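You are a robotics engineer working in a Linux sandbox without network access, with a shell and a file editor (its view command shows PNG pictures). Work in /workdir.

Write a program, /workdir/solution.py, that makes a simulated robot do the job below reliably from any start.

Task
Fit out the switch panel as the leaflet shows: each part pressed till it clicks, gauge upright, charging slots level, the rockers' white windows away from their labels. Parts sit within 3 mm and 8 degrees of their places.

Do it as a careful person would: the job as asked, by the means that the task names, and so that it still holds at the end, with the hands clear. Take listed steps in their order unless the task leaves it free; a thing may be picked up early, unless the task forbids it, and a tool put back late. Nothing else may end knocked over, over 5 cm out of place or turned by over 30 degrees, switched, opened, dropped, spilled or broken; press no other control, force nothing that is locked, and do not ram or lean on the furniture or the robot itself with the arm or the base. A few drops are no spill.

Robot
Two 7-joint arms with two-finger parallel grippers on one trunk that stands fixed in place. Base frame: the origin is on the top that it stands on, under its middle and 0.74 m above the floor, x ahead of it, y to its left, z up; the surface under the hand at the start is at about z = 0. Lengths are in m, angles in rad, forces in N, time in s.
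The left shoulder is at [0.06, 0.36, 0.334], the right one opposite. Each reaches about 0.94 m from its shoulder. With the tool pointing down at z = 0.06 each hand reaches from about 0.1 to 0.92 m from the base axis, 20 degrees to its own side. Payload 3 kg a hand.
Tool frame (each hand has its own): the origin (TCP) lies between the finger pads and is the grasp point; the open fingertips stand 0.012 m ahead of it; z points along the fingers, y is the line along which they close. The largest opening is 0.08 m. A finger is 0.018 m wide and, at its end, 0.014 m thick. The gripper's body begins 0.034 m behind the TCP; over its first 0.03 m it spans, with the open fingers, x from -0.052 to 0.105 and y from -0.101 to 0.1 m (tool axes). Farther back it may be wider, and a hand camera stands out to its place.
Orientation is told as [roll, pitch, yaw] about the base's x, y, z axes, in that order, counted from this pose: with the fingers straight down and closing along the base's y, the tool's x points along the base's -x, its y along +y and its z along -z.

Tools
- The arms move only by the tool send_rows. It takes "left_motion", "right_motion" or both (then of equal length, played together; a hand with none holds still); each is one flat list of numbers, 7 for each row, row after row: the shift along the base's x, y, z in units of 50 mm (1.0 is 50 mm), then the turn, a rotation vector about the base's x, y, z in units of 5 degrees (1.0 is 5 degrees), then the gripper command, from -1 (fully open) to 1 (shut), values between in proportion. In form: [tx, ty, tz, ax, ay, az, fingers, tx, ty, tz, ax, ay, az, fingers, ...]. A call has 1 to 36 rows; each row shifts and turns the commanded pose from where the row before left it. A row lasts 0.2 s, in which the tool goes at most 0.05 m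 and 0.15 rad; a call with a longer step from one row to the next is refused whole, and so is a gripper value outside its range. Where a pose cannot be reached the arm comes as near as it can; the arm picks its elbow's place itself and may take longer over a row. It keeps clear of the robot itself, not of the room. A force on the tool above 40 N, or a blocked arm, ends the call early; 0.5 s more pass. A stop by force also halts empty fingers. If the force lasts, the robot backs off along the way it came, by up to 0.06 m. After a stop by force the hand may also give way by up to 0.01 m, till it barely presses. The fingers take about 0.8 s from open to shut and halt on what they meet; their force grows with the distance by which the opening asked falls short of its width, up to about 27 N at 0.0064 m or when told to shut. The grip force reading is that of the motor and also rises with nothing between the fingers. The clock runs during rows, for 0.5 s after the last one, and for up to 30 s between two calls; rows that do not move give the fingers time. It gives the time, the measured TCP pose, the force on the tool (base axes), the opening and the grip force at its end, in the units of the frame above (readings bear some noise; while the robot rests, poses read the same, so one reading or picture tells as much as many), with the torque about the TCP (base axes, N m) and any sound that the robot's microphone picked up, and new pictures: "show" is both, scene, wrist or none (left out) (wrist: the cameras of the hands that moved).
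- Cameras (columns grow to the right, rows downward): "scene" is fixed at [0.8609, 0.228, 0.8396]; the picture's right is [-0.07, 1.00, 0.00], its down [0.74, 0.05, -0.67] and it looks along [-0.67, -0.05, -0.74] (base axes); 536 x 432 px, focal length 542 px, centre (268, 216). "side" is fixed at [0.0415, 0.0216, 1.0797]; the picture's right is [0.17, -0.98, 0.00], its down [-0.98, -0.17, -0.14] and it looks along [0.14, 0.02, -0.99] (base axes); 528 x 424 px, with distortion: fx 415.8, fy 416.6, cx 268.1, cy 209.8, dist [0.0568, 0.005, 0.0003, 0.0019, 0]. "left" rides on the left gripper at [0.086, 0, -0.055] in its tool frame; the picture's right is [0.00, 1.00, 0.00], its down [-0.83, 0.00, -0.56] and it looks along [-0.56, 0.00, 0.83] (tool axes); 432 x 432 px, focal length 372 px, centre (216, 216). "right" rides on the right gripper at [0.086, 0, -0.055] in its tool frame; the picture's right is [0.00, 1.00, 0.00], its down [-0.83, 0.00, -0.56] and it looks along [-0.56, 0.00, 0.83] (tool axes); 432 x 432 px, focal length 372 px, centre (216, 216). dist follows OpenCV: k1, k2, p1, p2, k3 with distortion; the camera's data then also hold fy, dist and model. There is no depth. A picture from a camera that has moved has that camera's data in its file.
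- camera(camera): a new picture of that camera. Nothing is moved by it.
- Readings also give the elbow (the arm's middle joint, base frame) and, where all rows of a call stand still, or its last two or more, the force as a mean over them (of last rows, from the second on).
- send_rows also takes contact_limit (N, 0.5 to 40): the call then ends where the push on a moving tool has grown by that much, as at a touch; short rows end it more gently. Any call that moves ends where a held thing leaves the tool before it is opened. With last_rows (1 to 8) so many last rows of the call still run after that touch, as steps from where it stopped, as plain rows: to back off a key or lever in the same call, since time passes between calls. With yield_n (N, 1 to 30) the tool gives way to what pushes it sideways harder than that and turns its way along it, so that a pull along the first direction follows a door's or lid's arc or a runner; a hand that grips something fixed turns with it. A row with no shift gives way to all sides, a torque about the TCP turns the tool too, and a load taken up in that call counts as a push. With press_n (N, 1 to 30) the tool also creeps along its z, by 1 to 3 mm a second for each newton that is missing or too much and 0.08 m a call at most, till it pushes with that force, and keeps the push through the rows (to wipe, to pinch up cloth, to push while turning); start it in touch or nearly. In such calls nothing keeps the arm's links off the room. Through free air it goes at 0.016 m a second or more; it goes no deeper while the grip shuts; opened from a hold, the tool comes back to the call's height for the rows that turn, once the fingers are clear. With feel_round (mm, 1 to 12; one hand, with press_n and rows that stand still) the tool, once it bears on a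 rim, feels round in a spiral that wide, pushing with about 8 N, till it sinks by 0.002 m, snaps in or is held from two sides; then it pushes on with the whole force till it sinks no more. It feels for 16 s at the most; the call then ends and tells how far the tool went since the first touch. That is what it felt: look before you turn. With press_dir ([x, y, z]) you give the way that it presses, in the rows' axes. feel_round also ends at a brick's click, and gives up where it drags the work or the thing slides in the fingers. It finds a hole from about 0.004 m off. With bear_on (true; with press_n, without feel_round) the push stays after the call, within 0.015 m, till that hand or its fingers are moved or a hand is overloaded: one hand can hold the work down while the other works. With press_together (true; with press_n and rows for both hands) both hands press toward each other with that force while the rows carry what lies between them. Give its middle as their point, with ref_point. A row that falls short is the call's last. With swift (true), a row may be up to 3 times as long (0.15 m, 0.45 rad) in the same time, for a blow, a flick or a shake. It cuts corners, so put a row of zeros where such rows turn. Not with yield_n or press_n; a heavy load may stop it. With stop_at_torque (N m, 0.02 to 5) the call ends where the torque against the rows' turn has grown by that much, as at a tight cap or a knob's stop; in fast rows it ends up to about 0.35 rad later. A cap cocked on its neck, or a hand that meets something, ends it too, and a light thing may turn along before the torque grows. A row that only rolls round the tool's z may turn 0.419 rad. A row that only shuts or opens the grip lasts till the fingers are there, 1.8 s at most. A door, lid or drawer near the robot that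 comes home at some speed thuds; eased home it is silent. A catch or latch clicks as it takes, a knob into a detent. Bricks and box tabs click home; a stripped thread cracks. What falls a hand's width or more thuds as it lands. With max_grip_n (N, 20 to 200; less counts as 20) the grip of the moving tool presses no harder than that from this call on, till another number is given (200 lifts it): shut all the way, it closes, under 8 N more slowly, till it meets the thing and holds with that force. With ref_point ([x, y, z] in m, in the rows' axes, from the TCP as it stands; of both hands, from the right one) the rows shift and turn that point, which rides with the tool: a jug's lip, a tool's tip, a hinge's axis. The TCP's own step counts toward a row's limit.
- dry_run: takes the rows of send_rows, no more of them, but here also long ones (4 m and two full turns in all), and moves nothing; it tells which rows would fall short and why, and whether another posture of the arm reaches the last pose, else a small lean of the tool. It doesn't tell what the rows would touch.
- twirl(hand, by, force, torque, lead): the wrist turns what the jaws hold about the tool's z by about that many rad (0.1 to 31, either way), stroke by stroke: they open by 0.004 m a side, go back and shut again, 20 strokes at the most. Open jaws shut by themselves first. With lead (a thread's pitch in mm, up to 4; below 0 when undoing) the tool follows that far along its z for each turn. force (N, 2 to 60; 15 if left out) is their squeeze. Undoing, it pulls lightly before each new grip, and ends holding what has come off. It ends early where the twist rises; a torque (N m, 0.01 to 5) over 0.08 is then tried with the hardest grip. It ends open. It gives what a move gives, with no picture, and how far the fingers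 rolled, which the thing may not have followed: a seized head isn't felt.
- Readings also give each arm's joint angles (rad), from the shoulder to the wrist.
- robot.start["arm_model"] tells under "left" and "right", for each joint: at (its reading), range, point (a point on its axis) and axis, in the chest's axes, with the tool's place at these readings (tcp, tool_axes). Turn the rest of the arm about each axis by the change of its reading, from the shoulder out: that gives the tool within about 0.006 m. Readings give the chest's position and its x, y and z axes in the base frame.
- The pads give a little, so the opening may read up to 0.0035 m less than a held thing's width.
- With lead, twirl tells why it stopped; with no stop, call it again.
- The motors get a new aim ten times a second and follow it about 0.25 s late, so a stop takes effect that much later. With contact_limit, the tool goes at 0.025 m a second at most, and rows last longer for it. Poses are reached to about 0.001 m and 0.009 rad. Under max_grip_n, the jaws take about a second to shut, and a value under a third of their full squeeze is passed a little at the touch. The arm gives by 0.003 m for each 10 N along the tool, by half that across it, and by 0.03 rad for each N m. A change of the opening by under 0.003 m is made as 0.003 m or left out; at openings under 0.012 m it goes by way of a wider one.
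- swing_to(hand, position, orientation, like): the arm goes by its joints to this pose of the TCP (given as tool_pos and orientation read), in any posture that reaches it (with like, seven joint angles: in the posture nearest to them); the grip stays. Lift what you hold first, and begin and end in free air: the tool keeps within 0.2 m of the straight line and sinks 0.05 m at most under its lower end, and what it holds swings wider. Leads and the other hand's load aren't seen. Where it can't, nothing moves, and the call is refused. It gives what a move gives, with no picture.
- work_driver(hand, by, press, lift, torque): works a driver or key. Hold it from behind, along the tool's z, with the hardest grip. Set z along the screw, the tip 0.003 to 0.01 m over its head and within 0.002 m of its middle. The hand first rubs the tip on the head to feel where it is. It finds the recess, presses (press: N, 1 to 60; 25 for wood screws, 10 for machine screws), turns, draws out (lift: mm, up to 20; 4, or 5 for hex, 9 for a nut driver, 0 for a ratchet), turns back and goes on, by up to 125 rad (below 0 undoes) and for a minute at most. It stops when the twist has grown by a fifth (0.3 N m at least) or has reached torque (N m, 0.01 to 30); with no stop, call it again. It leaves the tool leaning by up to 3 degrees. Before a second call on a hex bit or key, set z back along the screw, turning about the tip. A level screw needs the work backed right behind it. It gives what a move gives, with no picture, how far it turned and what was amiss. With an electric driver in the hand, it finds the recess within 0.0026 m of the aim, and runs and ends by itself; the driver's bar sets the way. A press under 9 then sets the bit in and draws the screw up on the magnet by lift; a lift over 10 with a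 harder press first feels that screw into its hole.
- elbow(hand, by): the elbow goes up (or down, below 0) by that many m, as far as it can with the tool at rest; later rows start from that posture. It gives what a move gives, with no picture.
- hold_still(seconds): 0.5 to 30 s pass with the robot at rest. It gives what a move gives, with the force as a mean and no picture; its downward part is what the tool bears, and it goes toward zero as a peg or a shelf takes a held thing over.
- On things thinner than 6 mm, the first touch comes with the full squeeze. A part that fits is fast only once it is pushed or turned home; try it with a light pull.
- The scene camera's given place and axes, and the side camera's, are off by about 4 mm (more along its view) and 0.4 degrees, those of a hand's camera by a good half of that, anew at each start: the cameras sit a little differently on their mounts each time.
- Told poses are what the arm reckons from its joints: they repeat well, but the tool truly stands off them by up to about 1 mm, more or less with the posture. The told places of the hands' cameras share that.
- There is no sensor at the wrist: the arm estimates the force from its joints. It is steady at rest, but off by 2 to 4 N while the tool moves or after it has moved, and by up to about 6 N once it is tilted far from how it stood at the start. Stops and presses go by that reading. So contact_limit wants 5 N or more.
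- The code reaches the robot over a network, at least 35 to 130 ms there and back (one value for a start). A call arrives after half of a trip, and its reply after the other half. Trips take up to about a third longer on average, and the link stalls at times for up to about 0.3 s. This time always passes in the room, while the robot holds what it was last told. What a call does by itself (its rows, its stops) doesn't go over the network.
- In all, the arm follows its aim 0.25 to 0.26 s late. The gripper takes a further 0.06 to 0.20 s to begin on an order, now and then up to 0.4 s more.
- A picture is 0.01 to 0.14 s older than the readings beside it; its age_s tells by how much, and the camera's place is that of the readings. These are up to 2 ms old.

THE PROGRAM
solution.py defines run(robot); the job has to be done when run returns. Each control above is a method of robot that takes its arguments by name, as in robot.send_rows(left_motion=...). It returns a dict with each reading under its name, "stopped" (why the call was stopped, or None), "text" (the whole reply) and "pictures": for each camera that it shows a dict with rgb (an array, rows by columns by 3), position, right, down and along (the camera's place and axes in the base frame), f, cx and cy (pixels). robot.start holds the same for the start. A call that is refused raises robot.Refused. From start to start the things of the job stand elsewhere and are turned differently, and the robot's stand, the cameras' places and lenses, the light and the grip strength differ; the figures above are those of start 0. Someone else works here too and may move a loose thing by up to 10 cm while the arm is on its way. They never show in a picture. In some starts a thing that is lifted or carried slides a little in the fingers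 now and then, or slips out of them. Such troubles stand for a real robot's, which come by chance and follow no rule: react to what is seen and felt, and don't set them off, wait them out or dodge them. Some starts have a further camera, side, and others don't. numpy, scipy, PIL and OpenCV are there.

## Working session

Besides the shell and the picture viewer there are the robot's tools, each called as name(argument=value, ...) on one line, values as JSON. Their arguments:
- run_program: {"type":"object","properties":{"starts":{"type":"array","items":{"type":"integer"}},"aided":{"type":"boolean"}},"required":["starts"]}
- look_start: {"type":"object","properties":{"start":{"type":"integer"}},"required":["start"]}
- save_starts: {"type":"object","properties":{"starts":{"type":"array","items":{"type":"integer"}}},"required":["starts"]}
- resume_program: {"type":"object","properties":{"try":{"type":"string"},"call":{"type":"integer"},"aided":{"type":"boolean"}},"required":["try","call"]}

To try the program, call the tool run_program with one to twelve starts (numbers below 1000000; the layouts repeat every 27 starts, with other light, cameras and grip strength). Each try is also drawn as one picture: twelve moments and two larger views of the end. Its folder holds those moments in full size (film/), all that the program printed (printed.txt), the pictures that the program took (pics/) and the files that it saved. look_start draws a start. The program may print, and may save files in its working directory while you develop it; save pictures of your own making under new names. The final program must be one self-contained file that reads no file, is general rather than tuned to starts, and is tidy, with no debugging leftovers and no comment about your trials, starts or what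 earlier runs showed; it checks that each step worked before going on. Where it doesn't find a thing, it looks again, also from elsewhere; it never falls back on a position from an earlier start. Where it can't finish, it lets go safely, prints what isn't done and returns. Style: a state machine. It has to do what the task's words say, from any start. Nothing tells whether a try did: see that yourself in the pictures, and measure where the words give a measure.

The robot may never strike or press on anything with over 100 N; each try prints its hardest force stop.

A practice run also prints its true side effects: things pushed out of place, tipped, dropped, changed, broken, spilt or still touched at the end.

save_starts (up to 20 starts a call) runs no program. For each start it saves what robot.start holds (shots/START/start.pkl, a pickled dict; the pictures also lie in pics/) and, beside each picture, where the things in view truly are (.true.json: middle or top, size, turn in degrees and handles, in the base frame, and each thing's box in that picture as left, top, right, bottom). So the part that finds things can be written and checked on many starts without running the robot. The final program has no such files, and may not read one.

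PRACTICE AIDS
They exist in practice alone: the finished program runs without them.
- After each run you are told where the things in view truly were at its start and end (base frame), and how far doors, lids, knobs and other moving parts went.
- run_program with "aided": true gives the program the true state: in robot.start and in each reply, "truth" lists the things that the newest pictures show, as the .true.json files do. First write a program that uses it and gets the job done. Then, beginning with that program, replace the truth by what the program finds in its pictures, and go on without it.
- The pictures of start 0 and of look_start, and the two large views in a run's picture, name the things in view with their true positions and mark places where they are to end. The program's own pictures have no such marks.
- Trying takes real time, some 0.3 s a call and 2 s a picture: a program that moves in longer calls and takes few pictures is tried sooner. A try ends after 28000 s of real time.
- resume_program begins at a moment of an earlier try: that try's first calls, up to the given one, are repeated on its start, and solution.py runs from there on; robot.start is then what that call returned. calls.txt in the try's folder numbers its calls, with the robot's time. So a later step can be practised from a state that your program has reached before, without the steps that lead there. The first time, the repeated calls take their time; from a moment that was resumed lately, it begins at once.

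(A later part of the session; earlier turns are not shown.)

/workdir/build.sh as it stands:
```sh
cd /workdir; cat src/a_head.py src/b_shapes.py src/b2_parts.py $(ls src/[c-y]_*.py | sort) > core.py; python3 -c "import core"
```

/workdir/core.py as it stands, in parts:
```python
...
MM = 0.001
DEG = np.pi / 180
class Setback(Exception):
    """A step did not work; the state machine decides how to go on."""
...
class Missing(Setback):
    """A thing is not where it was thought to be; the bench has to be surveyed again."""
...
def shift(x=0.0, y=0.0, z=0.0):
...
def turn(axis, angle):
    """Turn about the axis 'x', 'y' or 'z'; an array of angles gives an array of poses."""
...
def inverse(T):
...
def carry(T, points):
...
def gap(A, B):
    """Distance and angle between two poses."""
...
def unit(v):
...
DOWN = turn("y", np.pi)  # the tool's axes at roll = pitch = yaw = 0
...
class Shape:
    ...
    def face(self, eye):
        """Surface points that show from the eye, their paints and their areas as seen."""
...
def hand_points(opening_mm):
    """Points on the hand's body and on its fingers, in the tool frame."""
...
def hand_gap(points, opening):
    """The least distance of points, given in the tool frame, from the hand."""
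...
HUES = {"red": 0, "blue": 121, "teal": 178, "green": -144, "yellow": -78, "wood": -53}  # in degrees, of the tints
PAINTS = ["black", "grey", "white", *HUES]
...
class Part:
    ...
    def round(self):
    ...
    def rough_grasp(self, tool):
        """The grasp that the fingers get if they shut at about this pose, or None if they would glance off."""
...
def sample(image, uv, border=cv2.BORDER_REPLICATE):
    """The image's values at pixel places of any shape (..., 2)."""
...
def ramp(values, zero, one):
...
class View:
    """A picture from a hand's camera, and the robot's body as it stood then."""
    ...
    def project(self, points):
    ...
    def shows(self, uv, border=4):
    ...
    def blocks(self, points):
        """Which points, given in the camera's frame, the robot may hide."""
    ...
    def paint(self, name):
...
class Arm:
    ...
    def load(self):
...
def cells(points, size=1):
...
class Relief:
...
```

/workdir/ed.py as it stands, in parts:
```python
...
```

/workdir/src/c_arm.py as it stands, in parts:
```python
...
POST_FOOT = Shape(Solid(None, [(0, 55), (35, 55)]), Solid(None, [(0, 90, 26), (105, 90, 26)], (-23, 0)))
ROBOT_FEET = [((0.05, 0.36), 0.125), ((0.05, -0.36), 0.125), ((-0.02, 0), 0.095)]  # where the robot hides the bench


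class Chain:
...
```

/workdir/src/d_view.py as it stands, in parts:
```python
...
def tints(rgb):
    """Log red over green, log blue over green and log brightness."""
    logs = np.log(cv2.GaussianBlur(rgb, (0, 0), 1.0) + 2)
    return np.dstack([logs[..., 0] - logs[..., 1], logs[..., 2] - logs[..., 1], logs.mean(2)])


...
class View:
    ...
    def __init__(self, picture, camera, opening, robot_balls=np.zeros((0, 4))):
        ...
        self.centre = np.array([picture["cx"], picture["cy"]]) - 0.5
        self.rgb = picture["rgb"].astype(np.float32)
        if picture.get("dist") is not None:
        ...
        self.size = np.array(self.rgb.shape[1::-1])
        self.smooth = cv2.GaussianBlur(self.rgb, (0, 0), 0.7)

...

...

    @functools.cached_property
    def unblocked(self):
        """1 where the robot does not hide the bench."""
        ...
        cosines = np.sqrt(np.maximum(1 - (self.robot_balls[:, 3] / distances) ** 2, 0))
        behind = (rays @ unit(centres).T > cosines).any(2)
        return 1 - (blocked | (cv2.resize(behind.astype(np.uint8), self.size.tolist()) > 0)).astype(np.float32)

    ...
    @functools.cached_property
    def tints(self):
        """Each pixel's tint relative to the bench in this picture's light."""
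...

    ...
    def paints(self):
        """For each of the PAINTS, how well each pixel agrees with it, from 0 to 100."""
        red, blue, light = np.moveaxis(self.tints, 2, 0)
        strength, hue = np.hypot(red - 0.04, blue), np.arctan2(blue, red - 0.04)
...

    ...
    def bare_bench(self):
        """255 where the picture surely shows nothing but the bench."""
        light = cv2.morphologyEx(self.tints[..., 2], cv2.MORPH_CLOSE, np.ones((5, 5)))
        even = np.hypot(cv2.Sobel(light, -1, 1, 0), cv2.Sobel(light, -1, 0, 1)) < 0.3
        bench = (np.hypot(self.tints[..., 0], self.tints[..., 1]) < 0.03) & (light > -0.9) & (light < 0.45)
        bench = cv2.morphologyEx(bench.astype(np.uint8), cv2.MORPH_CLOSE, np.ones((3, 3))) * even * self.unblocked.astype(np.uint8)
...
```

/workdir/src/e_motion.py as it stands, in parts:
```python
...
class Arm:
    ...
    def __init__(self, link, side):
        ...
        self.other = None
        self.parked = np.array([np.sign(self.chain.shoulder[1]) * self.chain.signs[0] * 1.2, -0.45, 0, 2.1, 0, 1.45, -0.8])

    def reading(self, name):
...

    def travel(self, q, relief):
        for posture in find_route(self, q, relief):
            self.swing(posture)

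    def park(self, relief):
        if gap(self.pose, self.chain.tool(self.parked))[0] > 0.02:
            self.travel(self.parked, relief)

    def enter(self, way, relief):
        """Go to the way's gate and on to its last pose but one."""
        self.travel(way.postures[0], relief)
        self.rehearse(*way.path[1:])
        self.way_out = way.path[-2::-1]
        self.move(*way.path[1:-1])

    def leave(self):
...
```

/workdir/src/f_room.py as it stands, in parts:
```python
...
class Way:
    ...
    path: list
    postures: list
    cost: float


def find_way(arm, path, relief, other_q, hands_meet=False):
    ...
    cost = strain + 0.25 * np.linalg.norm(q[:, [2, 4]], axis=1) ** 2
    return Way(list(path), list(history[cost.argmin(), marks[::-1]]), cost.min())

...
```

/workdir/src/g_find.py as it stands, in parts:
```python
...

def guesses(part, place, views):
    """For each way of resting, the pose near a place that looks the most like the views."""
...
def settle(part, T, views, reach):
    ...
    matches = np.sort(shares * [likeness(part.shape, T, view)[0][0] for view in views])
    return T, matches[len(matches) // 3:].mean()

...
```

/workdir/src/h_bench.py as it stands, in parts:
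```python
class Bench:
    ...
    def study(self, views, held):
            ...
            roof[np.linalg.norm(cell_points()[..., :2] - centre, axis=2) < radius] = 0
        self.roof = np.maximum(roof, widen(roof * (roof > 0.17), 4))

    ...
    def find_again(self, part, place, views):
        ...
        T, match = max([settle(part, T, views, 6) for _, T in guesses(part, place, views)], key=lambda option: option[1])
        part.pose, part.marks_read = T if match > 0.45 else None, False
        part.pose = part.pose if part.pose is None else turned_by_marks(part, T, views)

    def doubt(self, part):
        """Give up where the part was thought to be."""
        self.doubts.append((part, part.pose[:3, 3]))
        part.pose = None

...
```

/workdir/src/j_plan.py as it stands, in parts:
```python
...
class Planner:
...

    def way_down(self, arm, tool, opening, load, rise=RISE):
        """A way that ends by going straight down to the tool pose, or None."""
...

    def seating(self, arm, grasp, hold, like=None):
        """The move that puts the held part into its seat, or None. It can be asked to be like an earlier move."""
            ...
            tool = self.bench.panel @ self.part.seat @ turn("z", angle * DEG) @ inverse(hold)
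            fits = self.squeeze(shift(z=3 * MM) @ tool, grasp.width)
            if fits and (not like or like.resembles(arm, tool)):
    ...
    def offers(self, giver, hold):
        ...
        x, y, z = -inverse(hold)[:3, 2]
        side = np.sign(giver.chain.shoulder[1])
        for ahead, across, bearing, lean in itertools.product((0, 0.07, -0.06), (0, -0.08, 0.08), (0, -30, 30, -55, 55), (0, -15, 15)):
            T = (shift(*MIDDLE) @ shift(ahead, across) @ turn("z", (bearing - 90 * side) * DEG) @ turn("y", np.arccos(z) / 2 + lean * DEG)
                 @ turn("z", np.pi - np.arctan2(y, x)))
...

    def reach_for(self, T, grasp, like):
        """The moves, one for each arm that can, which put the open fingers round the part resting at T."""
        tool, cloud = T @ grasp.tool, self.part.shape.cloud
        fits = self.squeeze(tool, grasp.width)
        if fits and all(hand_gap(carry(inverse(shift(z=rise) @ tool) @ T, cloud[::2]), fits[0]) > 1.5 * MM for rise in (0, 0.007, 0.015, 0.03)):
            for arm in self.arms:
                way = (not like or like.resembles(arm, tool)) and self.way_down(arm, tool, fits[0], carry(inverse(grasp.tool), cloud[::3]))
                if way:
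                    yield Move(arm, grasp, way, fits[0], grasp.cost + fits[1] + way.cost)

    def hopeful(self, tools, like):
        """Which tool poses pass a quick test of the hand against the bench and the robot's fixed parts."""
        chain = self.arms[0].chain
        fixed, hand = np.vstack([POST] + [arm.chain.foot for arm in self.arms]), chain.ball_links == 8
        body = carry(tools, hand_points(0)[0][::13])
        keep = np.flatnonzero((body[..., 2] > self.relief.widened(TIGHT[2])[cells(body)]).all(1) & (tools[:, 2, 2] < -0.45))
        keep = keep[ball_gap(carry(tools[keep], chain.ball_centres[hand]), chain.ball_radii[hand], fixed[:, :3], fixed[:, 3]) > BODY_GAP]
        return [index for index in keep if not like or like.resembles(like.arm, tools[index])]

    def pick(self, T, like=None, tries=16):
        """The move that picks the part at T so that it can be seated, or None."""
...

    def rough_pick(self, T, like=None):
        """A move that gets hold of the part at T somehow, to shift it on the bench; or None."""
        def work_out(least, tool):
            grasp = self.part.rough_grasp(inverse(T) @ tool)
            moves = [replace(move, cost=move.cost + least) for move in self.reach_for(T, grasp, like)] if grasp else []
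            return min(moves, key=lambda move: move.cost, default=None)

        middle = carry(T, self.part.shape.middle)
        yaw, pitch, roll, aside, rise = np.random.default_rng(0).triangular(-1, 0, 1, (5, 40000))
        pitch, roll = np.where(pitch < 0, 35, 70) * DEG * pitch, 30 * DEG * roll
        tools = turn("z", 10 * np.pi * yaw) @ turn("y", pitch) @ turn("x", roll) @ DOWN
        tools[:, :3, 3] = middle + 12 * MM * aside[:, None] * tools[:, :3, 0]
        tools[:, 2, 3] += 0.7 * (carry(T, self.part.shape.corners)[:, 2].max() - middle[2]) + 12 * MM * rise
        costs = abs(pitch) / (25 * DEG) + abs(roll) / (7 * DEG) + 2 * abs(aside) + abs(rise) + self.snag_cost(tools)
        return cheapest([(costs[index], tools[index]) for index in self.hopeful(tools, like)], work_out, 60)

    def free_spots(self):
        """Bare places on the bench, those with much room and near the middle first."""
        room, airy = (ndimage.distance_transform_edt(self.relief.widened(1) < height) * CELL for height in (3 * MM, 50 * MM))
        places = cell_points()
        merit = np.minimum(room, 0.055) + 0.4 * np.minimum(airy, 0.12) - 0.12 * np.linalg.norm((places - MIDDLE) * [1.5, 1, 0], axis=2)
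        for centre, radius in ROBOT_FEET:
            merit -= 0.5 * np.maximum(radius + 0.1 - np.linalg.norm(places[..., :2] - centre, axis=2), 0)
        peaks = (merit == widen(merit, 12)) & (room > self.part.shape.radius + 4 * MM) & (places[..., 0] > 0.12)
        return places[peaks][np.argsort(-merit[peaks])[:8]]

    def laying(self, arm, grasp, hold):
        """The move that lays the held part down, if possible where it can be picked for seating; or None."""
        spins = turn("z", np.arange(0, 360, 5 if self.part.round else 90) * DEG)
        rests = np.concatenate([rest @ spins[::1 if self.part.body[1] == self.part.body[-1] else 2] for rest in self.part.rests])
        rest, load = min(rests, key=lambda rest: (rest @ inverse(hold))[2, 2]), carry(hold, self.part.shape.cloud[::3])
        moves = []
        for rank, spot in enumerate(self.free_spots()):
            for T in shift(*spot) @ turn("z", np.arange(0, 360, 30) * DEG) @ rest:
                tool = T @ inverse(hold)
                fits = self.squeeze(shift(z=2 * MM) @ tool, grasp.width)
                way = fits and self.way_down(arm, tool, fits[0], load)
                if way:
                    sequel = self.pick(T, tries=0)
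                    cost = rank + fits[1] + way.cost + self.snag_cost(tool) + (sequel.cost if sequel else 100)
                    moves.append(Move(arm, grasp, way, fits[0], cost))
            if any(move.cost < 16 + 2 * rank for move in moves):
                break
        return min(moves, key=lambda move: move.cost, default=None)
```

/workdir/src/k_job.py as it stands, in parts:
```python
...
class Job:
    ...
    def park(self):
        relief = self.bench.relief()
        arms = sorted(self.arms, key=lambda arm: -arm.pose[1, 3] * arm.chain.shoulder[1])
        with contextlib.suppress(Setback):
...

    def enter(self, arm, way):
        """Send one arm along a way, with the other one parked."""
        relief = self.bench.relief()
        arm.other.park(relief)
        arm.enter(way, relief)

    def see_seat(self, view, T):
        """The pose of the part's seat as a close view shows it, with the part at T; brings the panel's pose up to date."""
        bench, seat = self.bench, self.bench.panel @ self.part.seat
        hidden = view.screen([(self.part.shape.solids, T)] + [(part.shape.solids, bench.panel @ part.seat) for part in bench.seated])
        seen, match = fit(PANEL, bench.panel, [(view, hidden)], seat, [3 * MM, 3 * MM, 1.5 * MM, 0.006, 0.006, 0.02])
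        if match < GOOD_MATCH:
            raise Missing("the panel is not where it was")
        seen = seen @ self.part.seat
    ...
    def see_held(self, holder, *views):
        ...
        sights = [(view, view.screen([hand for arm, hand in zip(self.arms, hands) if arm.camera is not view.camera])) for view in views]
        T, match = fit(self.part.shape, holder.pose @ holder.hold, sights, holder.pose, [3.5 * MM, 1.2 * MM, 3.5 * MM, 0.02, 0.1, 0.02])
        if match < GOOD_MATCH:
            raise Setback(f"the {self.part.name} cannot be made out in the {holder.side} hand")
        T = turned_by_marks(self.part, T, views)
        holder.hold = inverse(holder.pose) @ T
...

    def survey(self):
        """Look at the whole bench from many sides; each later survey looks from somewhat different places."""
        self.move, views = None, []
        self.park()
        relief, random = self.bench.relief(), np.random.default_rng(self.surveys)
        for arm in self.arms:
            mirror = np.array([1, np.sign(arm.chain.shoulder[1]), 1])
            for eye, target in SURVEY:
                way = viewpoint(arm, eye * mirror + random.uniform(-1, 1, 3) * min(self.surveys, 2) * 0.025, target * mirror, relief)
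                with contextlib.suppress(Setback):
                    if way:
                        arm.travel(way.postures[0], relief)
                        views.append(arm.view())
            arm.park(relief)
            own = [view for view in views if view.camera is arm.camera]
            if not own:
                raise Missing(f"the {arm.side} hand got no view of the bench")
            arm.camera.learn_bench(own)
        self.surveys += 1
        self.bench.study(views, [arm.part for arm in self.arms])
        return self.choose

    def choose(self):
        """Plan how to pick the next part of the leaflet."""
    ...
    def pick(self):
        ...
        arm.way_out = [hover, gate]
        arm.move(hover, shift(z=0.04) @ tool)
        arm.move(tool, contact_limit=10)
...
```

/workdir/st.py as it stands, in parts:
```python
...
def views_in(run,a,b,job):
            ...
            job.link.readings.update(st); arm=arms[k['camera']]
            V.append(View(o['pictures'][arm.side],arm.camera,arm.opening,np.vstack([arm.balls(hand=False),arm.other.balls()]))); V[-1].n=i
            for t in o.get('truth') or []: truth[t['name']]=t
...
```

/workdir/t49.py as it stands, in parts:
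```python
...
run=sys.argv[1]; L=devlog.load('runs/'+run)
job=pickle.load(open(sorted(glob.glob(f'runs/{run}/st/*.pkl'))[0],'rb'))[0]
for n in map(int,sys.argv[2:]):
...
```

View /workdir/v/a.png

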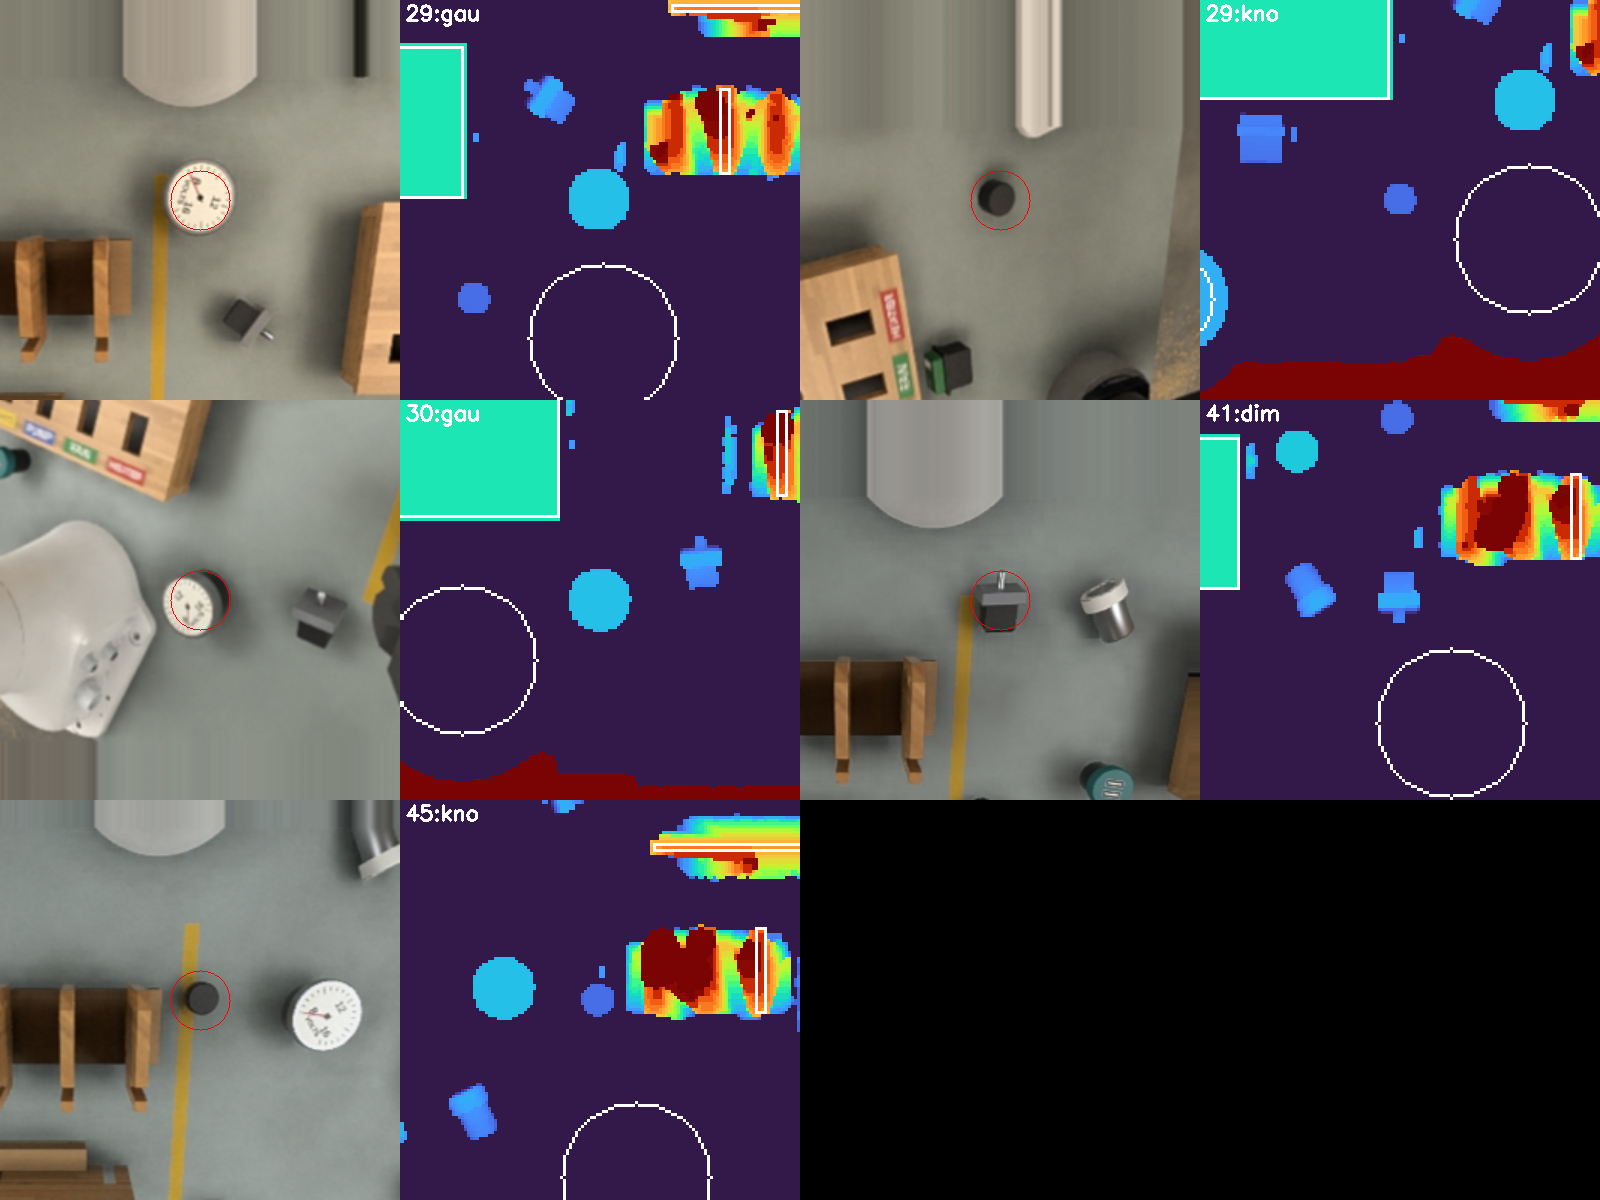

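```bash
cd /workdir && export OPENBLAS_NUM_THREADS=1; cat > t56.py <<'EOF'
from t23 import *
from st import state
from collections import Counter
def hard(a):
    if a=='32:gre':
        job=state('019_start32','0553_choose'); b=job.bench; _,A=world(32); return b,A,job.part
    s,n=a.split(':'); b,A=world(int(s))
    for p in b.parts:
        if p.name.startswith(n): return b,A,p
        p.seated=True
HARD=['29:gau','29:kno','30:gau','37:gau','41:dim','45:kno','32:gre']
if __name__=='__main__':
  for a in sys.argv[1:] or HARD:
    b,A,p=hard(a); pl=Planner(b,A,p,[]); T=p.pose; middle=carry(T,p.shape.middle)
    yaw, pitch, roll, aside, rise = np.random.default_rng(0).uniform(-1, 1, (5, 60000))
    pitch, roll = np.where(pitch < 0, 45, 80) * DEG * pitch, 30 * DEG * roll*abs(roll)
    tools = turn("z", np.pi * yaw) @ turn("y", pitch) @ turn("x", roll) @ DOWN
    tools[:, :3, 3] = middle + 12 * MM * aside[:, None] * tools[:, :3, 0]
    tools[:, 2, 3] += 0.7 * (carry(T, p.shape.corners)[:, 2].max() - middle[2]) + 12 * MM * rise
    k=pl.hopeful(tools,None); C=Counter(); ok=[]
    for i in k[:1500]:
        g=p.rough_grasp(inverse(T)@tools[i])
        if not g: C['grasp']+=1; continue
        tool=T@g.tool; f=pl.squeeze(tool,g.width)
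        if not f: C['squeeze']+=1; continue
        if not all(hand_gap(carry(inverse(shift(z=r) @ tool) @ T, p.shape.cloud[::2]), f[0]) > 1.5 * MM for r in (0, 0.007, 0.015, 0.03)): C['descent']+=1; continue
        ok.append(i)
        if len(ok)>60: continue
        for arm in A:
            ch=arm.chain; q=ch.postures(tool,0.06)
            if not len(q): C[arm.side+' ik']+=1; continue
            B=ch.balls(q); good=pl.relief.spare_of_links(ch,B)>0
            if not good.any(): C[arm.side+' links']+=1; continue
            g0=body_gap(arm,B,arm.other.chain.foot)>BODY_GAP
            if not (good&g0).any(): C[arm.side+' self']+=1; continue
            g1=body_gap(arm,B,arm.other.chain.body(arm.other.parked))>BODY_GAP
            if not (good&g1).any(): C[arm.side+' other']+=1; continue
            if not find_way(arm,[shift(z=0.06)@tool,tool],pl.relief,arm.other.parked): C[arm.side+' hover']+=1; continue
            C[arm.side+(' OK' if pl.way_down(arm,tool,f[0],np.zeros((0,3))) else ' gate')]+=1
    print(a,middle.round(3),len(k),dict(C),len(ok)); 
    if ok: print('    yaw',np.percentile(yaw[ok]*180,[0,25,50,75,100]).round(),'pitch',np.percentile(pitch[ok]/DEG,[0,25,50,75,100]).round())
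EOF
python3 t56.py
```

```text
29:gau [ 0.198 -0.355  0.02 ] 42 {'grasp': 22, 'squeeze': 20} 0
29:kno [ 0.099 -0.23   0.01 ] 254 {'squeeze': 164, 'grasp': 86, 'left hover': 4, 'right hover': 4} 4
    yaw [-78.   7.  39.  42.  43.] pitch [-20.  26.  43.  45.  49.]
30:gau [ 0.119 -0.497  0.02 ] 5102 {'grasp': 287, 'left ik': 60, 'right hover': 48, 'squeeze': 619, 'right ik': 4, 'descent': 34, 'right self': 5, 'right OK': 2, 'right links': 1} 560
    yaw [-120.  -76.   80.  126.  168.] pitch [-38. -16.  -6.  38.  63.]
37:gau [ 0.23  -0.398  0.02 ] 897 {'squeeze': 589, 'grasp': 284, 'left self': 8, 'right hover': 14, 'left other': 11, 'left ik': 1, 'right ik': 4, 'descent': 3, 'right self': 3, 'left hover': 1} 21
    yaw [-71. -58. -55. -48. 155.] pitch [-11.  -3.   0.  10.  26.]
41:dim [ 0.184 -0.307  0.016] 230 {'grasp': 148, 'squeeze': 75, 'left other': 4, 'right self': 4, 'left hover': 3, 'right hover': 3} 7
    yaw [ 64. 164. 166. 168. 174.] pitch [-13.  -7.  -6.  -4.  50.]
45:kno [ 0.237 -0.321  0.01 ] 559 {'squeeze': 388, 'grasp': 171} 0
32:gre [0.004 0.205 0.012] 109 {'left self': 1, 'right self': 1, 'grasp': 83, 'squeeze': 25} 1
    yaw [-49. -49. -49. -49. -49.] pitch [46. 46. 46. 46. 46.]
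```

```bash
cd /workdir && export OPENBLAS_NUM_THREADS=1; python3 - <<'EOF'
from tr import *
seen={}
for s in list(range(27,52))+[53]:
    V,truth=load_survey(glob.glob(f'runs/*_start{s}/survey.pkl')[0][:-11])
    for k,t in truth.items():
        if 'size' in t and 'centre' in t and k not in NAMES.values() and t['centre'][0]-max(t['size'][:2])/2<0.08 and abs(t['centre'][1])<1.0: seen.setdefault(k,[]).append((s,*t['centre'][:2],round(t['centre'][2]+t['size'][2]/2,3)))
for k,v in seen.items(): print(k,len(v),v[:3])
EOF
python3 - <<'EOF'
import sys; sys.path.insert(0,'/workdir')
from st import *
for run,n in ('019_start35',290),('019_start33',249),('019_start36',325):
    f=[x for x in sorted(glob.glob(f'runs/{run}/st/*_pick.pkl')) if abs(int(x.split('/')[-1][:4])-n)<4][0]; job=pickle.load(open(f,'rb'))[0]; m=job.move; pl=job.planner(); p=job.part
    print(run,m.opening,[pl.relief.spare(m.tool,m.grasp.width+pl_,r)[0].round(4) for r,pl_ in((EASY,.016),(EASY,.01),(TIGHT,.016),(TIGHT,.008))],[round(hand_gap(carry(inverse(shift(z=r) @ m.tool) @ p.pose, p.shape.cloud), m.opening)*1e3,1) for r in (0,.007,.015,.02,.03)],(np.arccos(-m.tool[2,2])/DEG).round())
EOF
```

```text
manifold board 25 [(27, 0.245, 0.802, 0.066), (28, 0.245, 0.652, 0.066), (29, 0.245, 0.652, 0.066)]
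spice rack base 1 [(38, 0.195, -0.605, 0.018)]
switch panel 4 [(42, 0.204, -0.018, 0.051), (45, 0.2, -0.031, 0.051), (48, 0.205, -0.016, 0.051)]
019_start35 0.0322 [np.float64(-0.0033), np.float64(-0.0033), np.float64(0.0069), np.float64(0.0069)] [np.float64(1.9), np.float64(2.7), np.float64(1.9), np.float64(1.4), np.float64(8.9)] 6.0
019_start33 0.0322 [np.float64(-0.0357), np.float64(-0.0357), np.float64(0.0064), np.float64(0.0064)] [np.float64(4.0), np.float64(4.0), np.float64(2.5), np.float64(1.6), np.float64(10.7)] 17.0
019_start36 0.0322 [np.float64(-0.0346), np.float64(-0.0346), np.float64(0.0053), np.float64(0.0053)] [np.float64(4.0), np.float64(4.0), np.float64(2.5), np.float64(1.5), np.float64(10.7)] 18.0
```

```bash
cd /workdir && export OPENBLAS_NUM_THREADS=1; python3 - <<'EOF'
from ed import *
sub('h_bench.py','''        self.roof = np.maximum(roof, widen(roof * (roof > 0.17), 4))''','''        roof[cell_points()[..., 0] < BENCH_BACK] = 0
        self.roof = np.maximum(roof, widen(roof * (roof > 0.17), 4))''')
sub('c_arm.py','''# where the robot hides the bench
''','''# where the robot hides the bench
BENCH_BACK = 0.03  # the robot stands at the bench's back edge, with only the aisle behind this line
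''')
sub('f_room.py','''    postures: list
    cost: float
''','''    postures: list
    other_q: np.ndarray  # how the other arm has to stand meanwhile
    cost: float
''')
sub('f_room.py',"marks[::-1]]), cost.min())","marks[::-1]]), other_q, cost.min())")
sub('e_motion.py','''        self.parked = np.array([np.sign(self.chain.shoulder[1]) * self.chain.signs[0] * 1.2, -0.45, 0, 2.1, 0, 1.45, -0.8])
''','''        self.outward = np.sign(self.chain.shoulder[1])
        self.parked = np.array([1.2 * self.outward * self.chain.signs[0], -0.45, 0, 2.1, 0, 1.45, -0.8])
''')
between('e_motion.py','    def travel(','    def enter(','''    def travel(self, q, relief):
        if gap(self.pose, self.chain.tool(q))[0] > 2 * MM or abs(self.q - q).max() > 0.2:
            for posture in find_route(self, q, relief):
                self.swing(posture)

    def park(self, relief):
        self.travel(self.parked, relief)

    def stance(self, place):
        """The posture that leaves the other hand room at a place: close by, upright with the shoulder's narrow side to it."""
        x, y, _ = place - self.chain.shoulder
        bearing = (np.arctan2(y * self.outward, x) + 45 * DEG) % np.pi - 45 * DEG
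        return self.parked if np.hypot(x, y) > 0.24 else np.array([bearing * self.outward * self.chain.signs[0], -0.35, 0, 1.1, 0, 1.45, -0.8])

''')
sub('e_motion.py',"if gap(self.pose, self.chain.tool(q))[0] > 2 * MM or abs(self.q - q).max() > 0.2:","if np.any(np.greater(gap(self.pose, self.chain.tool(q)), (5 * MM, 2 * DEG))) or abs(self.q - q).max() > 0.3:")
sub('e_motion.py',"        self.move(*way.path[1:-1])","        self.move(*way.path[:-1])")
between('j_plan.py','    def way_down(','    def seating(','''    def way_down(self, arm, tool, opening, load, rise):
        """A way that ends by going straight down to the tool pose from so high over it, or None."""
        hover = shift(z=rise) @ tool
        outward, inward = (unit(v * [1, 1, 0]) for v in (hover[:3, 3] - arm.chain.shoulder, MIDDLE - hover[:3, 3]))
        for aside in 0 * outward, 0.1 * outward, 0.12 * inward, 0.1 * outward + 0.12 * inward:
            gate = shift(*aside) @ hover
            gate = shift(z=max(0.03, 0.02 - self.relief.spare(gate, opening, TRANSIT, load)[0])) @ gate
            if self.relief.spare(along([gate, hover], 0.01)[0], opening, TIGHT, load).min() > 0:
                way = find_way(arm, [gate, hover, tool], self.relief, arm.other.stance(tool[:3, 3]))
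                if way:
                    return way

    def openings(self, tool, width):
        """The openings with which the fingers fit round a width at a tool pose, with their costs; the best first."""
        for room, play, cost in (EASY, 16 * MM, 0), (EASY, 10 * MM, 1), (TIGHT, 16 * MM, 2.5), (TIGHT, 8 * MM, 3.5):
            if self.relief.spare(tool, width + play, room)[0] > 0:
                yield width + play, cost

''')
sub('j_plan.py',"fits = self.squeeze(shift(z=3 * MM) @ tool, grasp.width)","fits = next(self.openings(shift(z=3 * MM) @ tool, grasp.width), None)")
between('j_plan.py','    def reach_for(','    def hopeful(','''    def reach_for(self, T, grasp, like):
        """The moves, one for each arm that can, which put the open fingers round the part resting at T."""
        tool, cloud = T @ grasp.tool, carry(inverse(grasp.tool), self.part.shape.cloud[::2])
        passing = (cloud - np.arange(0, 0.035, 0.005)[:, None, None] * tool[2, :3]).reshape(-1, 3)
        fits = []
        for opening, cost in self.openings(tool, grasp.width):
            room = hand_gap(passing, opening)
            fits += [(cost + 5 * ramp(room, 3 * MM, 1.5 * MM), opening)] if room > 1.5 * MM else []
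            if room > 3 * MM:
                break
        just_over = carry(T, self.part.shape.corners)[:, 2].max() - tool[2, 3] + 0.024
        for arm in self.arms if fits else ():
            cost, opening = min(fits)
            for rise, extra in ((RISE, 0), (just_over, 3)) if not like or like.resembles(arm, tool) else ():
                way = self.way_down(arm, tool, opening, cloud, rise)
                if way:
                    yield Move(arm, grasp, way, opening, grasp.cost + cost + extra + way.cost)
                    break

''')
between('j_plan.py','    def rough_pick(','    def free_spots(','''    def rough_pick(self, T, like=None):
        """A move that gets hold of the part at T somehow, to shift it on the bench; or None.

        Tool poses are drawn at random. Where none works, more are drawn round those that came the nearest.
        """
        def work_out(least, index):
            grasp = self.part.rough_grasp(inverse(T) @ tools[index])
            if grasp:
                lacks[index] = max(0, -self.relief.spare(T @ grasp.tool, grasp.width + 8 * MM, TIGHT)[0])
            moves = self.reach_for(T, grasp, like) if lacks[index] == 0 else ()
            return min((replace(move, cost=move.cost + least) for move in moves), key=lambda move: move.cost, default=None)

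        middle, top = carry(T, self.part.shape.middle), carry(T, self.part.shape.corners)[:, 2].max()
        random = np.random.default_rng(0)
        draws = np.column_stack([random.uniform(-1, 1, 40000), random.triangular(-1.2, 0, 1.2, (40000, 4))])
        for _ in range(6):
            yaw, pitch, roll, aside, rise = draws.T
            pitch, roll = np.where(pitch < 0, 35, 60) * DEG * pitch, 25 * DEG * roll
            tools = turn("z", np.pi * yaw) @ turn("y", pitch) @ turn("x", roll) @ DOWN
            tools[:, :3, 3] = middle + 10 * MM * aside[:, None] * tools[:, :3, 0]
            tools[:, 2, 3] += 0.7 * (top - middle[2]) + 10 * MM * rise
            costs = abs(pitch) / (25 * DEG) + abs(roll) / (7 * DEG) + 2 * abs(aside) + abs(rise) + self.snag_cost(tools)
            lacks = np.ones(len(tools))
            hopeful = np.array(self.hopeful(tools, like), int)
            hopeful = np.r_[hopeful[np.argsort(costs[hopeful])][:200], random.permutation(hopeful)[:200]]
            move = cheapest([(costs[index], index) for index in set(hopeful)], work_out, 60)
            if move or not len(hopeful):
                return move
            nearest = hopeful[np.argsort(lacks[hopeful] + random.uniform(0, 5 * MM, len(hopeful)))[:40]]
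            draws = draws[random.choice(nearest, 8000)] + random.normal(size=(8000, 5)) * [0.04, 0.15, 0.2, 0.25, 0.25]

''')
between('j_plan.py','    def laying(',None,'''    def laying(self, arm, grasp, hold):
        """The move that lays the held part down, if possible where it can be picked for seating; or None."""
        def awkwardness(rest):
            tool = rest @ inverse(hold)
            lowest = carry(tool, np.vstack(hand_points(round(grasp.width / MM) + 8)))[:, 2].min()
            return (lowest < 0.5 * MM, np.arccos(-tool[2, 2]) - 40 * DEG * (rest[2, 2] > 0.99))

        spins = turn("z", np.arange(0, 360, 5 if self.part.round else 90) * DEG)
        rests = np.concatenate([rest @ spins[::1 if self.part.body[1] == self.part.body[-1] else 2] for rest in self.part.rests])
        rest, load = min(rests, key=awkwardness), carry(hold, self.part.shape.cloud[::3])
        moves = []
        for rank, spot in enumerate(self.free_spots()):
            for T in shift(*spot) @ turn("z", np.arange(0, 360, 30) * DEG) @ rest:
                tool = T @ inverse(hold)
                fits = next(self.openings(shift(z=2 * MM) @ tool, grasp.width), None)
                way = fits and self.way_down(arm, tool, fits[0], load, RISE)
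                if way:
                    sequel = self.pick(T, tries=0)
                    cost = rank + fits[1] + way.cost + self.snag_cost(tool) + (sequel.cost if sequel else 100)
                    moves.append(Move(arm, grasp, way, fits[0], cost))
            if any(move.cost < 16 + 2 * rank for move in moves):
                break
        return min(moves, key=lambda move: move.cost, default=None)


''')
sub('j_plan.py',"        side = np.sign(giver.chain.shoulder[1])\n","")
sub('j_plan.py',"90 * side","90 * giver.outward")
sub('k_job.py',"mirror = np.array([1, np.sign(arm.chain.shoulder[1]), 1])","mirror = np.array([1, arm.outward, 1])")
sub('k_job.py',"-arm.pose[1, 3] * arm.chain.shoulder[1]","-arm.pose[1, 3] * arm.outward")
between('k_job.py','    def enter(','    def see_seat(','''    def enter(self, arm, way):
        """Send one arm along a way, with the other one standing aside."""
        relief = self.bench.relief()
        try:
            arm.other.travel(way.other_q, relief)
        except Refusal:
            arm.park(relief)
            arm.other.travel(way.other_q, relief)
        arm.enter(way, relief)

''')
sub('k_job.py',"arm.move(hover, shift(z=0.04) @ tool)","arm.move(hover, between(hover, tool, 0.3))")
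EOF
sh build.sh; cat > t57.py <<'EOF'
from t56 import *
for a in sys.argv[1:] or HARD:
    b,A,p=hard(a); b.roof[cell_points()[...,0]<0.03]=0; t=time.time(); pl=Planner(b,A,p,[]); m=pl.pick(p.pose) or pl.rough_pick(p.pose); e=''
    if m and m.grasp.kind=='rough':
        l=pl.laying(m.arm,m.grasp,inverse(m.grasp.tool)); e=f'>{l.cost:.0f}' if l else '>NOLAY'
    print(a,f'{m.arm.side} {m.grasp.kind} {m.cost:.0f} tilt {np.arccos(-m.tool[2,2])/DEG:.0f} stance {m.way.other_q[0]:.2f}' if m else 'NONE',e,f'{time.time()-t:.0f}s',flush=True)
EOF
python3 t57.py
```

```text
29:gau left rough 12 tilt 17 stance 0.03 >2 1s
29:kno left rough 11 tilt 20 stance -1.84 >1 1s
30:gau right rough 15 tilt 34 stance -1.20 >1 14s
37:gau left rough 19 tilt 12 stance -0.22 >1 2s
41:dim left rough 19 tilt 25 stance 0.40 >19 1s
45:kno NONE  1s
32:gre right rough 8 tilt 4 stance -1.23 >10 7s
```

```bash
cd /workdir && export OPENBLAS_NUM_THREADS=1; python3 - <<'EOF'
from ed import *
sub('e_motion.py',"self.rehearse(*way.path[1:])","self.rehearse(*way.path)")
EOF
sh build.sh; python3 - <<'EOF'
from t56 import *
b,A,p=hard('45:kno'); V,truth=survey(45)
for k,t in truth.items():
    if 'size' in t and np.hypot(*(np.array(t['centre'][:2])-p.pose[:2,3]))<0.25: print(k,t['centre'],t['size'],t['yaw'])
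P=cell_points(); i,j=cells(np.array([0.237,-0.321])); np.set_printoptions(linewidth=220)
print((P[i,j-26:j+4:2,1]*1e3).round().astype(int))
for ii in range(i+26,i-10,-3): print(int(P[ii,0,0]*1e3),(b.roof[ii,j-26:j+4:2]*1e3).round().astype(int))
for fat in 0.002,0.006,0.01:
    r=b.roof.copy(); r[(abs(P[...,0]-0.267)<0.08)&(abs(P[...,1]+0.42)<0.12)]=0
    r[(abs(P[...,0]-0.267)<0.041+fat)&(abs(P[...,1]+0.43)<0.078+fat)]=0.03
    r[(abs(P[...,0]-0.267)<0.041+fat)&(abs(P[...,1]+0.43)<0.0565+fat)]=0.12
    old=b.roof; b.roof=r; pl=Planner(b,A,p,[]); m=pl.pick(p.pose) or pl.rough_pick(p.pose); b.roof=old
    print(fat,f'{m.arm.side} {m.grasp.kind} {m.cost:.0f} tilt {np.arccos(-m.tool[2,2])/DEG:.0f}' if m else 'NONE')
EOF
```

```text
battery gauge [0.249, -0.226, 0.02] [0.056, 0.056, 0.039] 37.0
power outlet [0.124, -0.197, 0.015] [0.033, 0.033, 0.041] -154.0
dimmer unit [0.445, -0.287, 0.016] [0.034, 0.034, 0.044] -73.0
dimmer knob [0.237, -0.321, 0.01] [0.026, 0.026, 0.02] 70.0
rack back board [0.39, -0.495, 0.049] [0.236, 0.007, 0.085] -90.0
rack upright [0.267, -0.482, 0.058] [0.009, 0.082, 0.101] -90.0
upright holder [0.26, -0.43, 0.012] [0.15, 0.06, 0.023] -90.0
back board holder [0.39, -0.495, 0.012] [0.16, 0.05, 0.024] -90.0
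[-398 -392 -386 -380 -374 -368 -362 -356 -350 -344 -338 -332 -326 -320 -314]
315 [0 0 0 0 0 0 0 0 0 0 0 0 0 0 0]
306 [  0   0 176   0   0   0   0   0   0   0   0   0   0   0   0]
297 [190 190 190 190 176   0   0   0   0   0   0   0   0   0   0]
288 [232 232 232 232 190 176  54  48   0   0   0   0   0   0   0]
279 [246 246 246 232 218 176  84  54   0   0   0   0   0   0   0]
270 [246 246 246 246 204 190  72  60   0   0   0   0   0   0   0]
261 [204 246 204 204 204 176  66  54   0   0   0   0  30   0   0]
252 [148 148 176 176 176  66  54  54   0   0   0   0   0   0   0]
243 [ 96  96 114 134 120  48  48  48   0   0   0   0   0   0   0]
234 [ 72  96 114 120 114  48  36  36   0   0   0   0   0   0   0]
225 [ 72  84 102 108 108  24  24   0   0   0   0   0   0   0   0]
216 [0 0 0 0 0 0 0 0 0 0 0 0 0 0 0]
0.002 left rough 6 tilt 28
0.006 left rough 7 tilt 25
0.01 left rough 9 tilt 49
```

```bash
cd /workdir && export OPENBLAS_NUM_THREADS=1; python3 - <<'EOF'
from ed import *
sub('g_find.py','''def guesses(part, place, views):''','''def colour_share(part, T, views):
    """How much of a coloured part's colour the views show where it should be; 1 where they cannot tell."""
    agreement = area = 40 * MM ** 2 * 0.3
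    for view in views if part.paint in HUES else ():
        points, paints, areas = part.shape.face((inverse(T) @ view.pose)[:3, 3])
        uv = view.project(carry(T, points))
        areas = areas * (paints == PAINTS.index(part.paint)) * view.shows(uv) * ~view.blocks(carry(inverse(view.pose) @ T, points))
        agreement, area = agreement + areas @ sample(view.paint(part.paint), uv), area + areas.sum()
    return agreement / area


def guesses(part, place, views):''')
EOF
sh build.sh; cat > t58.py <<'EOF'
from st import *
from collections import defaultdict
R=defaultdict(list)
for run in sorted(glob.glob('runs/01[69]*')):
    run=run[5:]; L=devlog.load('runs/'+run); fs=sorted(glob.glob(f'runs/{run}/st/*.pkl'))
    for f,g in zip(fs,fs[1:]):
        kind=f.split('/')[-1][5:-4]; n=int(f.split('/')[-1][:4])
        if kind not in('inspect','sight'): continue
        j=pickle.load(open(f,'rb'))[0]
        if j.part.paint not in HUES or n+1>=len(L) or L[n+1][0]!='camera': continue
        nxt=[h for h in fs if int(h.split('/')[-1][:4])==n+1 and h.endswith('pick.pkl')]
        if kind=='inspect':
            if not nxt: continue
            T=pickle.load(open(nxt[0],'rb'))[0].part.pose
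        else: T=j.move.arm.pose@pickle.load(open(g,'rb'))[0].arms[j.arms.index(j.move.arm)].hold
        arm=j.move.arm; v=View(L[n+1][2]['pictures'][arm.side],arm.camera,arm.opening)
        R[kind,j.part.paint].append(round(float(colour_share(j.part,T,[v])),2))
for k,v in sorted(R.items()): print(k,sorted(v)[:7],len(v))
R=defaultdict(list)
from t23 import world
for s in range(27,52,2):
    V,_=survey(s); b,_=world(s); b.panel=None; b.find_panel(V)
    for p in b.parts:
        if p.paint in HUES: R[p.paint].append(round(float(colour_share(p,p.pose,views_of(p.pose[:3,3]*[1,1,0],V,b.panel,4))),2))
for k,v in sorted(R.items()): print(k,sorted(v)[:7],len(v))
EOF
python3 t58.py
```

```text
('inspect', 'blue') [0.91, 0.92, 0.94, 0.97, 0.98, 0.99, 1.0] 15
('inspect', 'green') [0.02, 0.07, 0.86, 0.92, 0.94, 0.94, 0.95] 18
('inspect', 'red') [0.87, 0.9, 0.9, 0.9, 0.92, 0.93, 0.93] 18
('inspect', 'teal') [0.82, 0.84, 0.84, 0.85, 0.85, 0.85, 0.85] 14
('inspect', 'yellow') [0.9, 0.94, 0.94, 0.95, 0.96, 1.0, 1.0] 13
('sight', 'blue') [0.8, 0.83, 0.85, 0.85, 0.85, 0.85, 0.87] 7
('sight', 'green') [0.02, 0.56, 0.58, 0.63, 0.83, 0.84, 0.85] 10
('sight', 'red') [0.72, 0.81, 0.82, 0.83, 0.84, 0.85, 0.87] 12
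('sight', 'teal') [0.79, 0.81, 0.83, 0.84, 0.84, 0.85, 0.85] 12
('sight', 'yellow') [0.81, 0.83, 0.86, 0.87, 0.87, 0.88, 0.91] 8
blue [0.87, 0.87, 0.91, 0.92, 0.93, 0.93, 0.94] 13
green [0.78, 0.81, 0.85, 0.93, 0.93, 0.94, 0.94] 13
red [0.82, 0.93, 0.93, 0.96, 0.97, 0.97, 0.98] 13
teal [0.82, 0.82, 0.86, 0.86, 0.86, 0.87, 0.87] 13
yellow [0.96, 0.96, 0.96, 0.97, 0.97, 0.98, 0.98] 13
```

```bash
cd /workdir && export OPENBLAS_NUM_THREADS=1; python3 - <<'EOF'
from ed import *
between('g_find.py','def colour_share(','def guesses(','''def has_its_colour(part, T, views):
    """Whether the views show a coloured part's colour where it should be, as far as they can tell."""
    agreement = area = 12 * MM ** 2
    for view in views if part.paint in HUES else ():
        points, paints, areas = part.shape.face((inverse(T) @ view.pose)[:3, 3])
        uv = view.project(carry(T, points))
        areas = areas * (paints == PAINTS.index(part.paint)) * view.shows(uv) * ~view.blocks(carry(inverse(view.pose) @ T, points))
        agreement, area = agreement + areas @ sample(view.paint(part.paint), uv), area + areas.sum()
    return agreement > 0.3 * area


''')
sub('g_find.py',"    return T, matches[len(matches) // 3:].mean()","    return T, matches[len(matches) // 3:].mean() * has_its_colour(part, T, views)")
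sub('k_job.py','''        if match < GOOD_MATCH:
            self.bench.doubt(part)''','''        if match < GOOD_MATCH or not has_its_colour(part, T, [view]):
            self.bench.doubt(part)''')
between('k_job.py','        T, match = fit(self.part.shape, holder.pose @ holder.hold','        T = turned_by_marks(self.part, T, views)','''        look = functools.partial(fit, self.part.shape, holder.pose @ holder.hold, sights, holder.pose)
        T, match = look([3.5 * MM, 1.2 * MM, 3.5 * MM, 0.02, 0.1, 0.02])
        if match < 0.7:  # it may have slid a long way in the fingers
            T, match = max((T, match), look([5 * MM, 1.2 * MM, 5 * MM, 0.02, 0.4, 0.02]), key=lambda found: found[1])
        if match < GOOD_MATCH or not has_its_colour(self.part, T, views):
            raise Setback(f"the {self.part.name} cannot be made out in the {holder.side} hand")
''')
sub('h_bench.py','''        self.doubts.append((part, part.pose[:3, 3]))
        part.pose = None''','''        part.last_place, part.pose = part.pose[:3, 3], None
        self.doubts.append((part, part.last_place))''')
sub('h_bench.py','''        part.pose, part.marks_read = T if match > 0.45 else None, False
        part.pose = part.pose if part.pose is None else turned_by_marks(part, T, views)''','''        part.last_place, part.marks_read = place, False
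        part.pose = turned_by_marks(part, T, views) if match > 0.45 else None''')
between('k_job.py','    def survey(self):','    def choose(self):','''    def survey(self):
        """Look at the whole bench from many sides, and closely round the place where a part was missed."""
        self.move, views = None, []
        self.park()
        random, place = np.random.default_rng(self.surveys), self.part.last_place
        ring = [] if place is None else carry(shift(*place[:2]) @ turn("z", np.arange(8) * 45 * DEG + self.surveys), np.array([[0.22, 0, 0.4], [0, 0, 0]]))
        for arm in self.arms:
            stations = np.array(SURVEY) * [1, arm.outward, 1] + random.uniform(-1, 1, (len(SURVEY), 2, 3)) * [[min(self.surveys, 2) * 0.025], [0]]
            own = list(filter(None, (self.look_from(arm, *station) for station in stations)))
            if not own:
                raise Missing(f"the {arm.side} hand got no view of the bench")
            arm.camera.learn_bench(own)
            close = [self.look_from(arm, *station) for station in ring]
            ring = [station for station, view in zip(ring, close) if not view]
            views += own + list(filter(None, close))
            arm.park(self.bench.relief())
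        self.surveys += 1
        self.bench.study(views, [arm.part for arm in self.arms])
        return self.choose

''')
sub('k_job.py','''    def see_seat(self, view, T):''','''    def look_from(self, arm, eye, target):
        """A view of the target from the eye, or None if the arm cannot get there."""
        relief = self.bench.relief()
        way = viewpoint(arm, eye, target, relief)
        with contextlib.suppress(Setback):
            if way:
                arm.travel(way.postures[0], relief)
                return arm.view()

    def see_seat(self, view, T):''')
# memory
sub('d_view.py','''self.rgb = picture["rgb"].astype(np.float32)''','''self.rgb = np.ascontiguousarray(picture["rgb"])''')
sub('d_view.py',"self.smooth = cv2.GaussianBlur(self.rgb, (0, 0), 0.7)","self.smooth = cv2.GaussianBlur(np.float32(self.rgb), (0, 0), 0.7)")
sub('d_view.py',"logs = np.log(cv2.GaussianBlur(rgb, (0, 0), 1.0) + 2)","logs = np.log(cv2.GaussianBlur(np.float32(rgb), (0, 0), 1.0) + 2)")
sub('d_view.py','''    @functools.cached_property
    def tints(self):''','''    def tints(self):''')
sub('d_view.py',"np.moveaxis(self.tints, 2, 0)","np.moveaxis(self.tints(), 2, 0)")
sub('d_view.py','''        light = cv2.morphologyEx(self.tints[..., 2], cv2.MORPH_CLOSE, np.ones((5, 5)))''','''        red, blue, light = np.moveaxis(self.tints(), 2, 0)
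        light = cv2.morphologyEx(light, cv2.MORPH_CLOSE, np.ones((5, 5)))''')
sub('d_view.py',"np.hypot(self.tints[..., 0], self.tints[..., 1]) < 0.03","np.hypot(red, blue) < 0.03")
sub('d_view.py',"        behind = (rays @ unit(centres).T > cosines).any(2)","        behind = (np.float32(rays) @ np.float32(unit(centres).T) > cosines).any(2)")
sub('j_plan.py',"body = carry(tools, hand_points(0)[0][::13])","body = carry(np.float32(tools), np.float32(hand_points(0)[0][::13]))")
EOF
sh build.sh; cat > t59.py <<'EOF'
from st import *
import resource
mem=lambda t:print(t,resource.getrusage(resource.RUSAGE_SELF).ru_maxrss//1024,f'{time.time()-t0:.0f}s',flush=True)
t0=time.time(); mem('start'); V,_=survey(45); mem('load'); b=Bench(); b.study(V,[]); mem('study'); print(V[0].grain.dtype,[p.name for p in b.parts if p.pose is None])
from t56 import hard
del V; b,A,p=hard('30:gau'); Planner(b,A,p,[]).rough_pick(p.pose); mem('rough')
job=state('019_start35','0234_hand_over'); L=devlog.load('runs/019_start35')
for _,_,o in L[:237]: job.link.readings.update(o)
g,t=job.move.arm.other,job.move.arm; T=job.see_held(g,*[View(L[n][2]['pictures'][a.side],a.camera,a.opening) for n,a in((235,g),(236,t))]); print(np.arccos(T[2,2])/DEG)
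EOF
python3 t59.py
```

```text
start 94 0s
load 166 0s
study 697 19s
complex64 []
rough 697 31s
76.12294065772129
```

```bash
cd /workdir && export OPENBLAS_NUM_THREADS=1; python3 - <<'EOF'
from st import *
import resource,tracemalloc
mem=lambda t:print(t,resource.getrusage(resource.RUSAGE_SELF).ru_maxrss//1024,[x>>20 for x in tracemalloc.get_traced_memory()],flush=True)
V,_=survey(45); tracemalloc.start(); b=Bench(); b.find_panel(V); mem('panel'); roof=carve(V); mem('carve')
for p in b.parts[::-1]: b.find_part(p,V,roof); mem(p.name)
for s in tracemalloc.take_snapshot().statistics('lineno')[:5]: print(s)
EOF
```

```text
panel 252 [53, 85]
carve 253 [58, 85]
yellow rocker 280 [96, 113]
blue rocker 294 [108, 128]
green rocker 307 [120, 141]
red rocker 319 [131, 152]
knob 333 [139, 164]
dimmer 341 [148, 172]
power outlet 351 [151, 181]
charging outlet 402 [155, 218]
gauge 742 [160, 520]
/workdir/core.py:195: size=45.7 MiB, count=4094, average=11.4 KiB
/workdir/core.py:608: size=35.2 MiB, count=44, average=820 KiB
/workdir/core.py:203: size=23.1 MiB, count=12282, average=1975 B
/workdir/core.py:580: size=15.7 MiB, count=44, average=365 KiB
```

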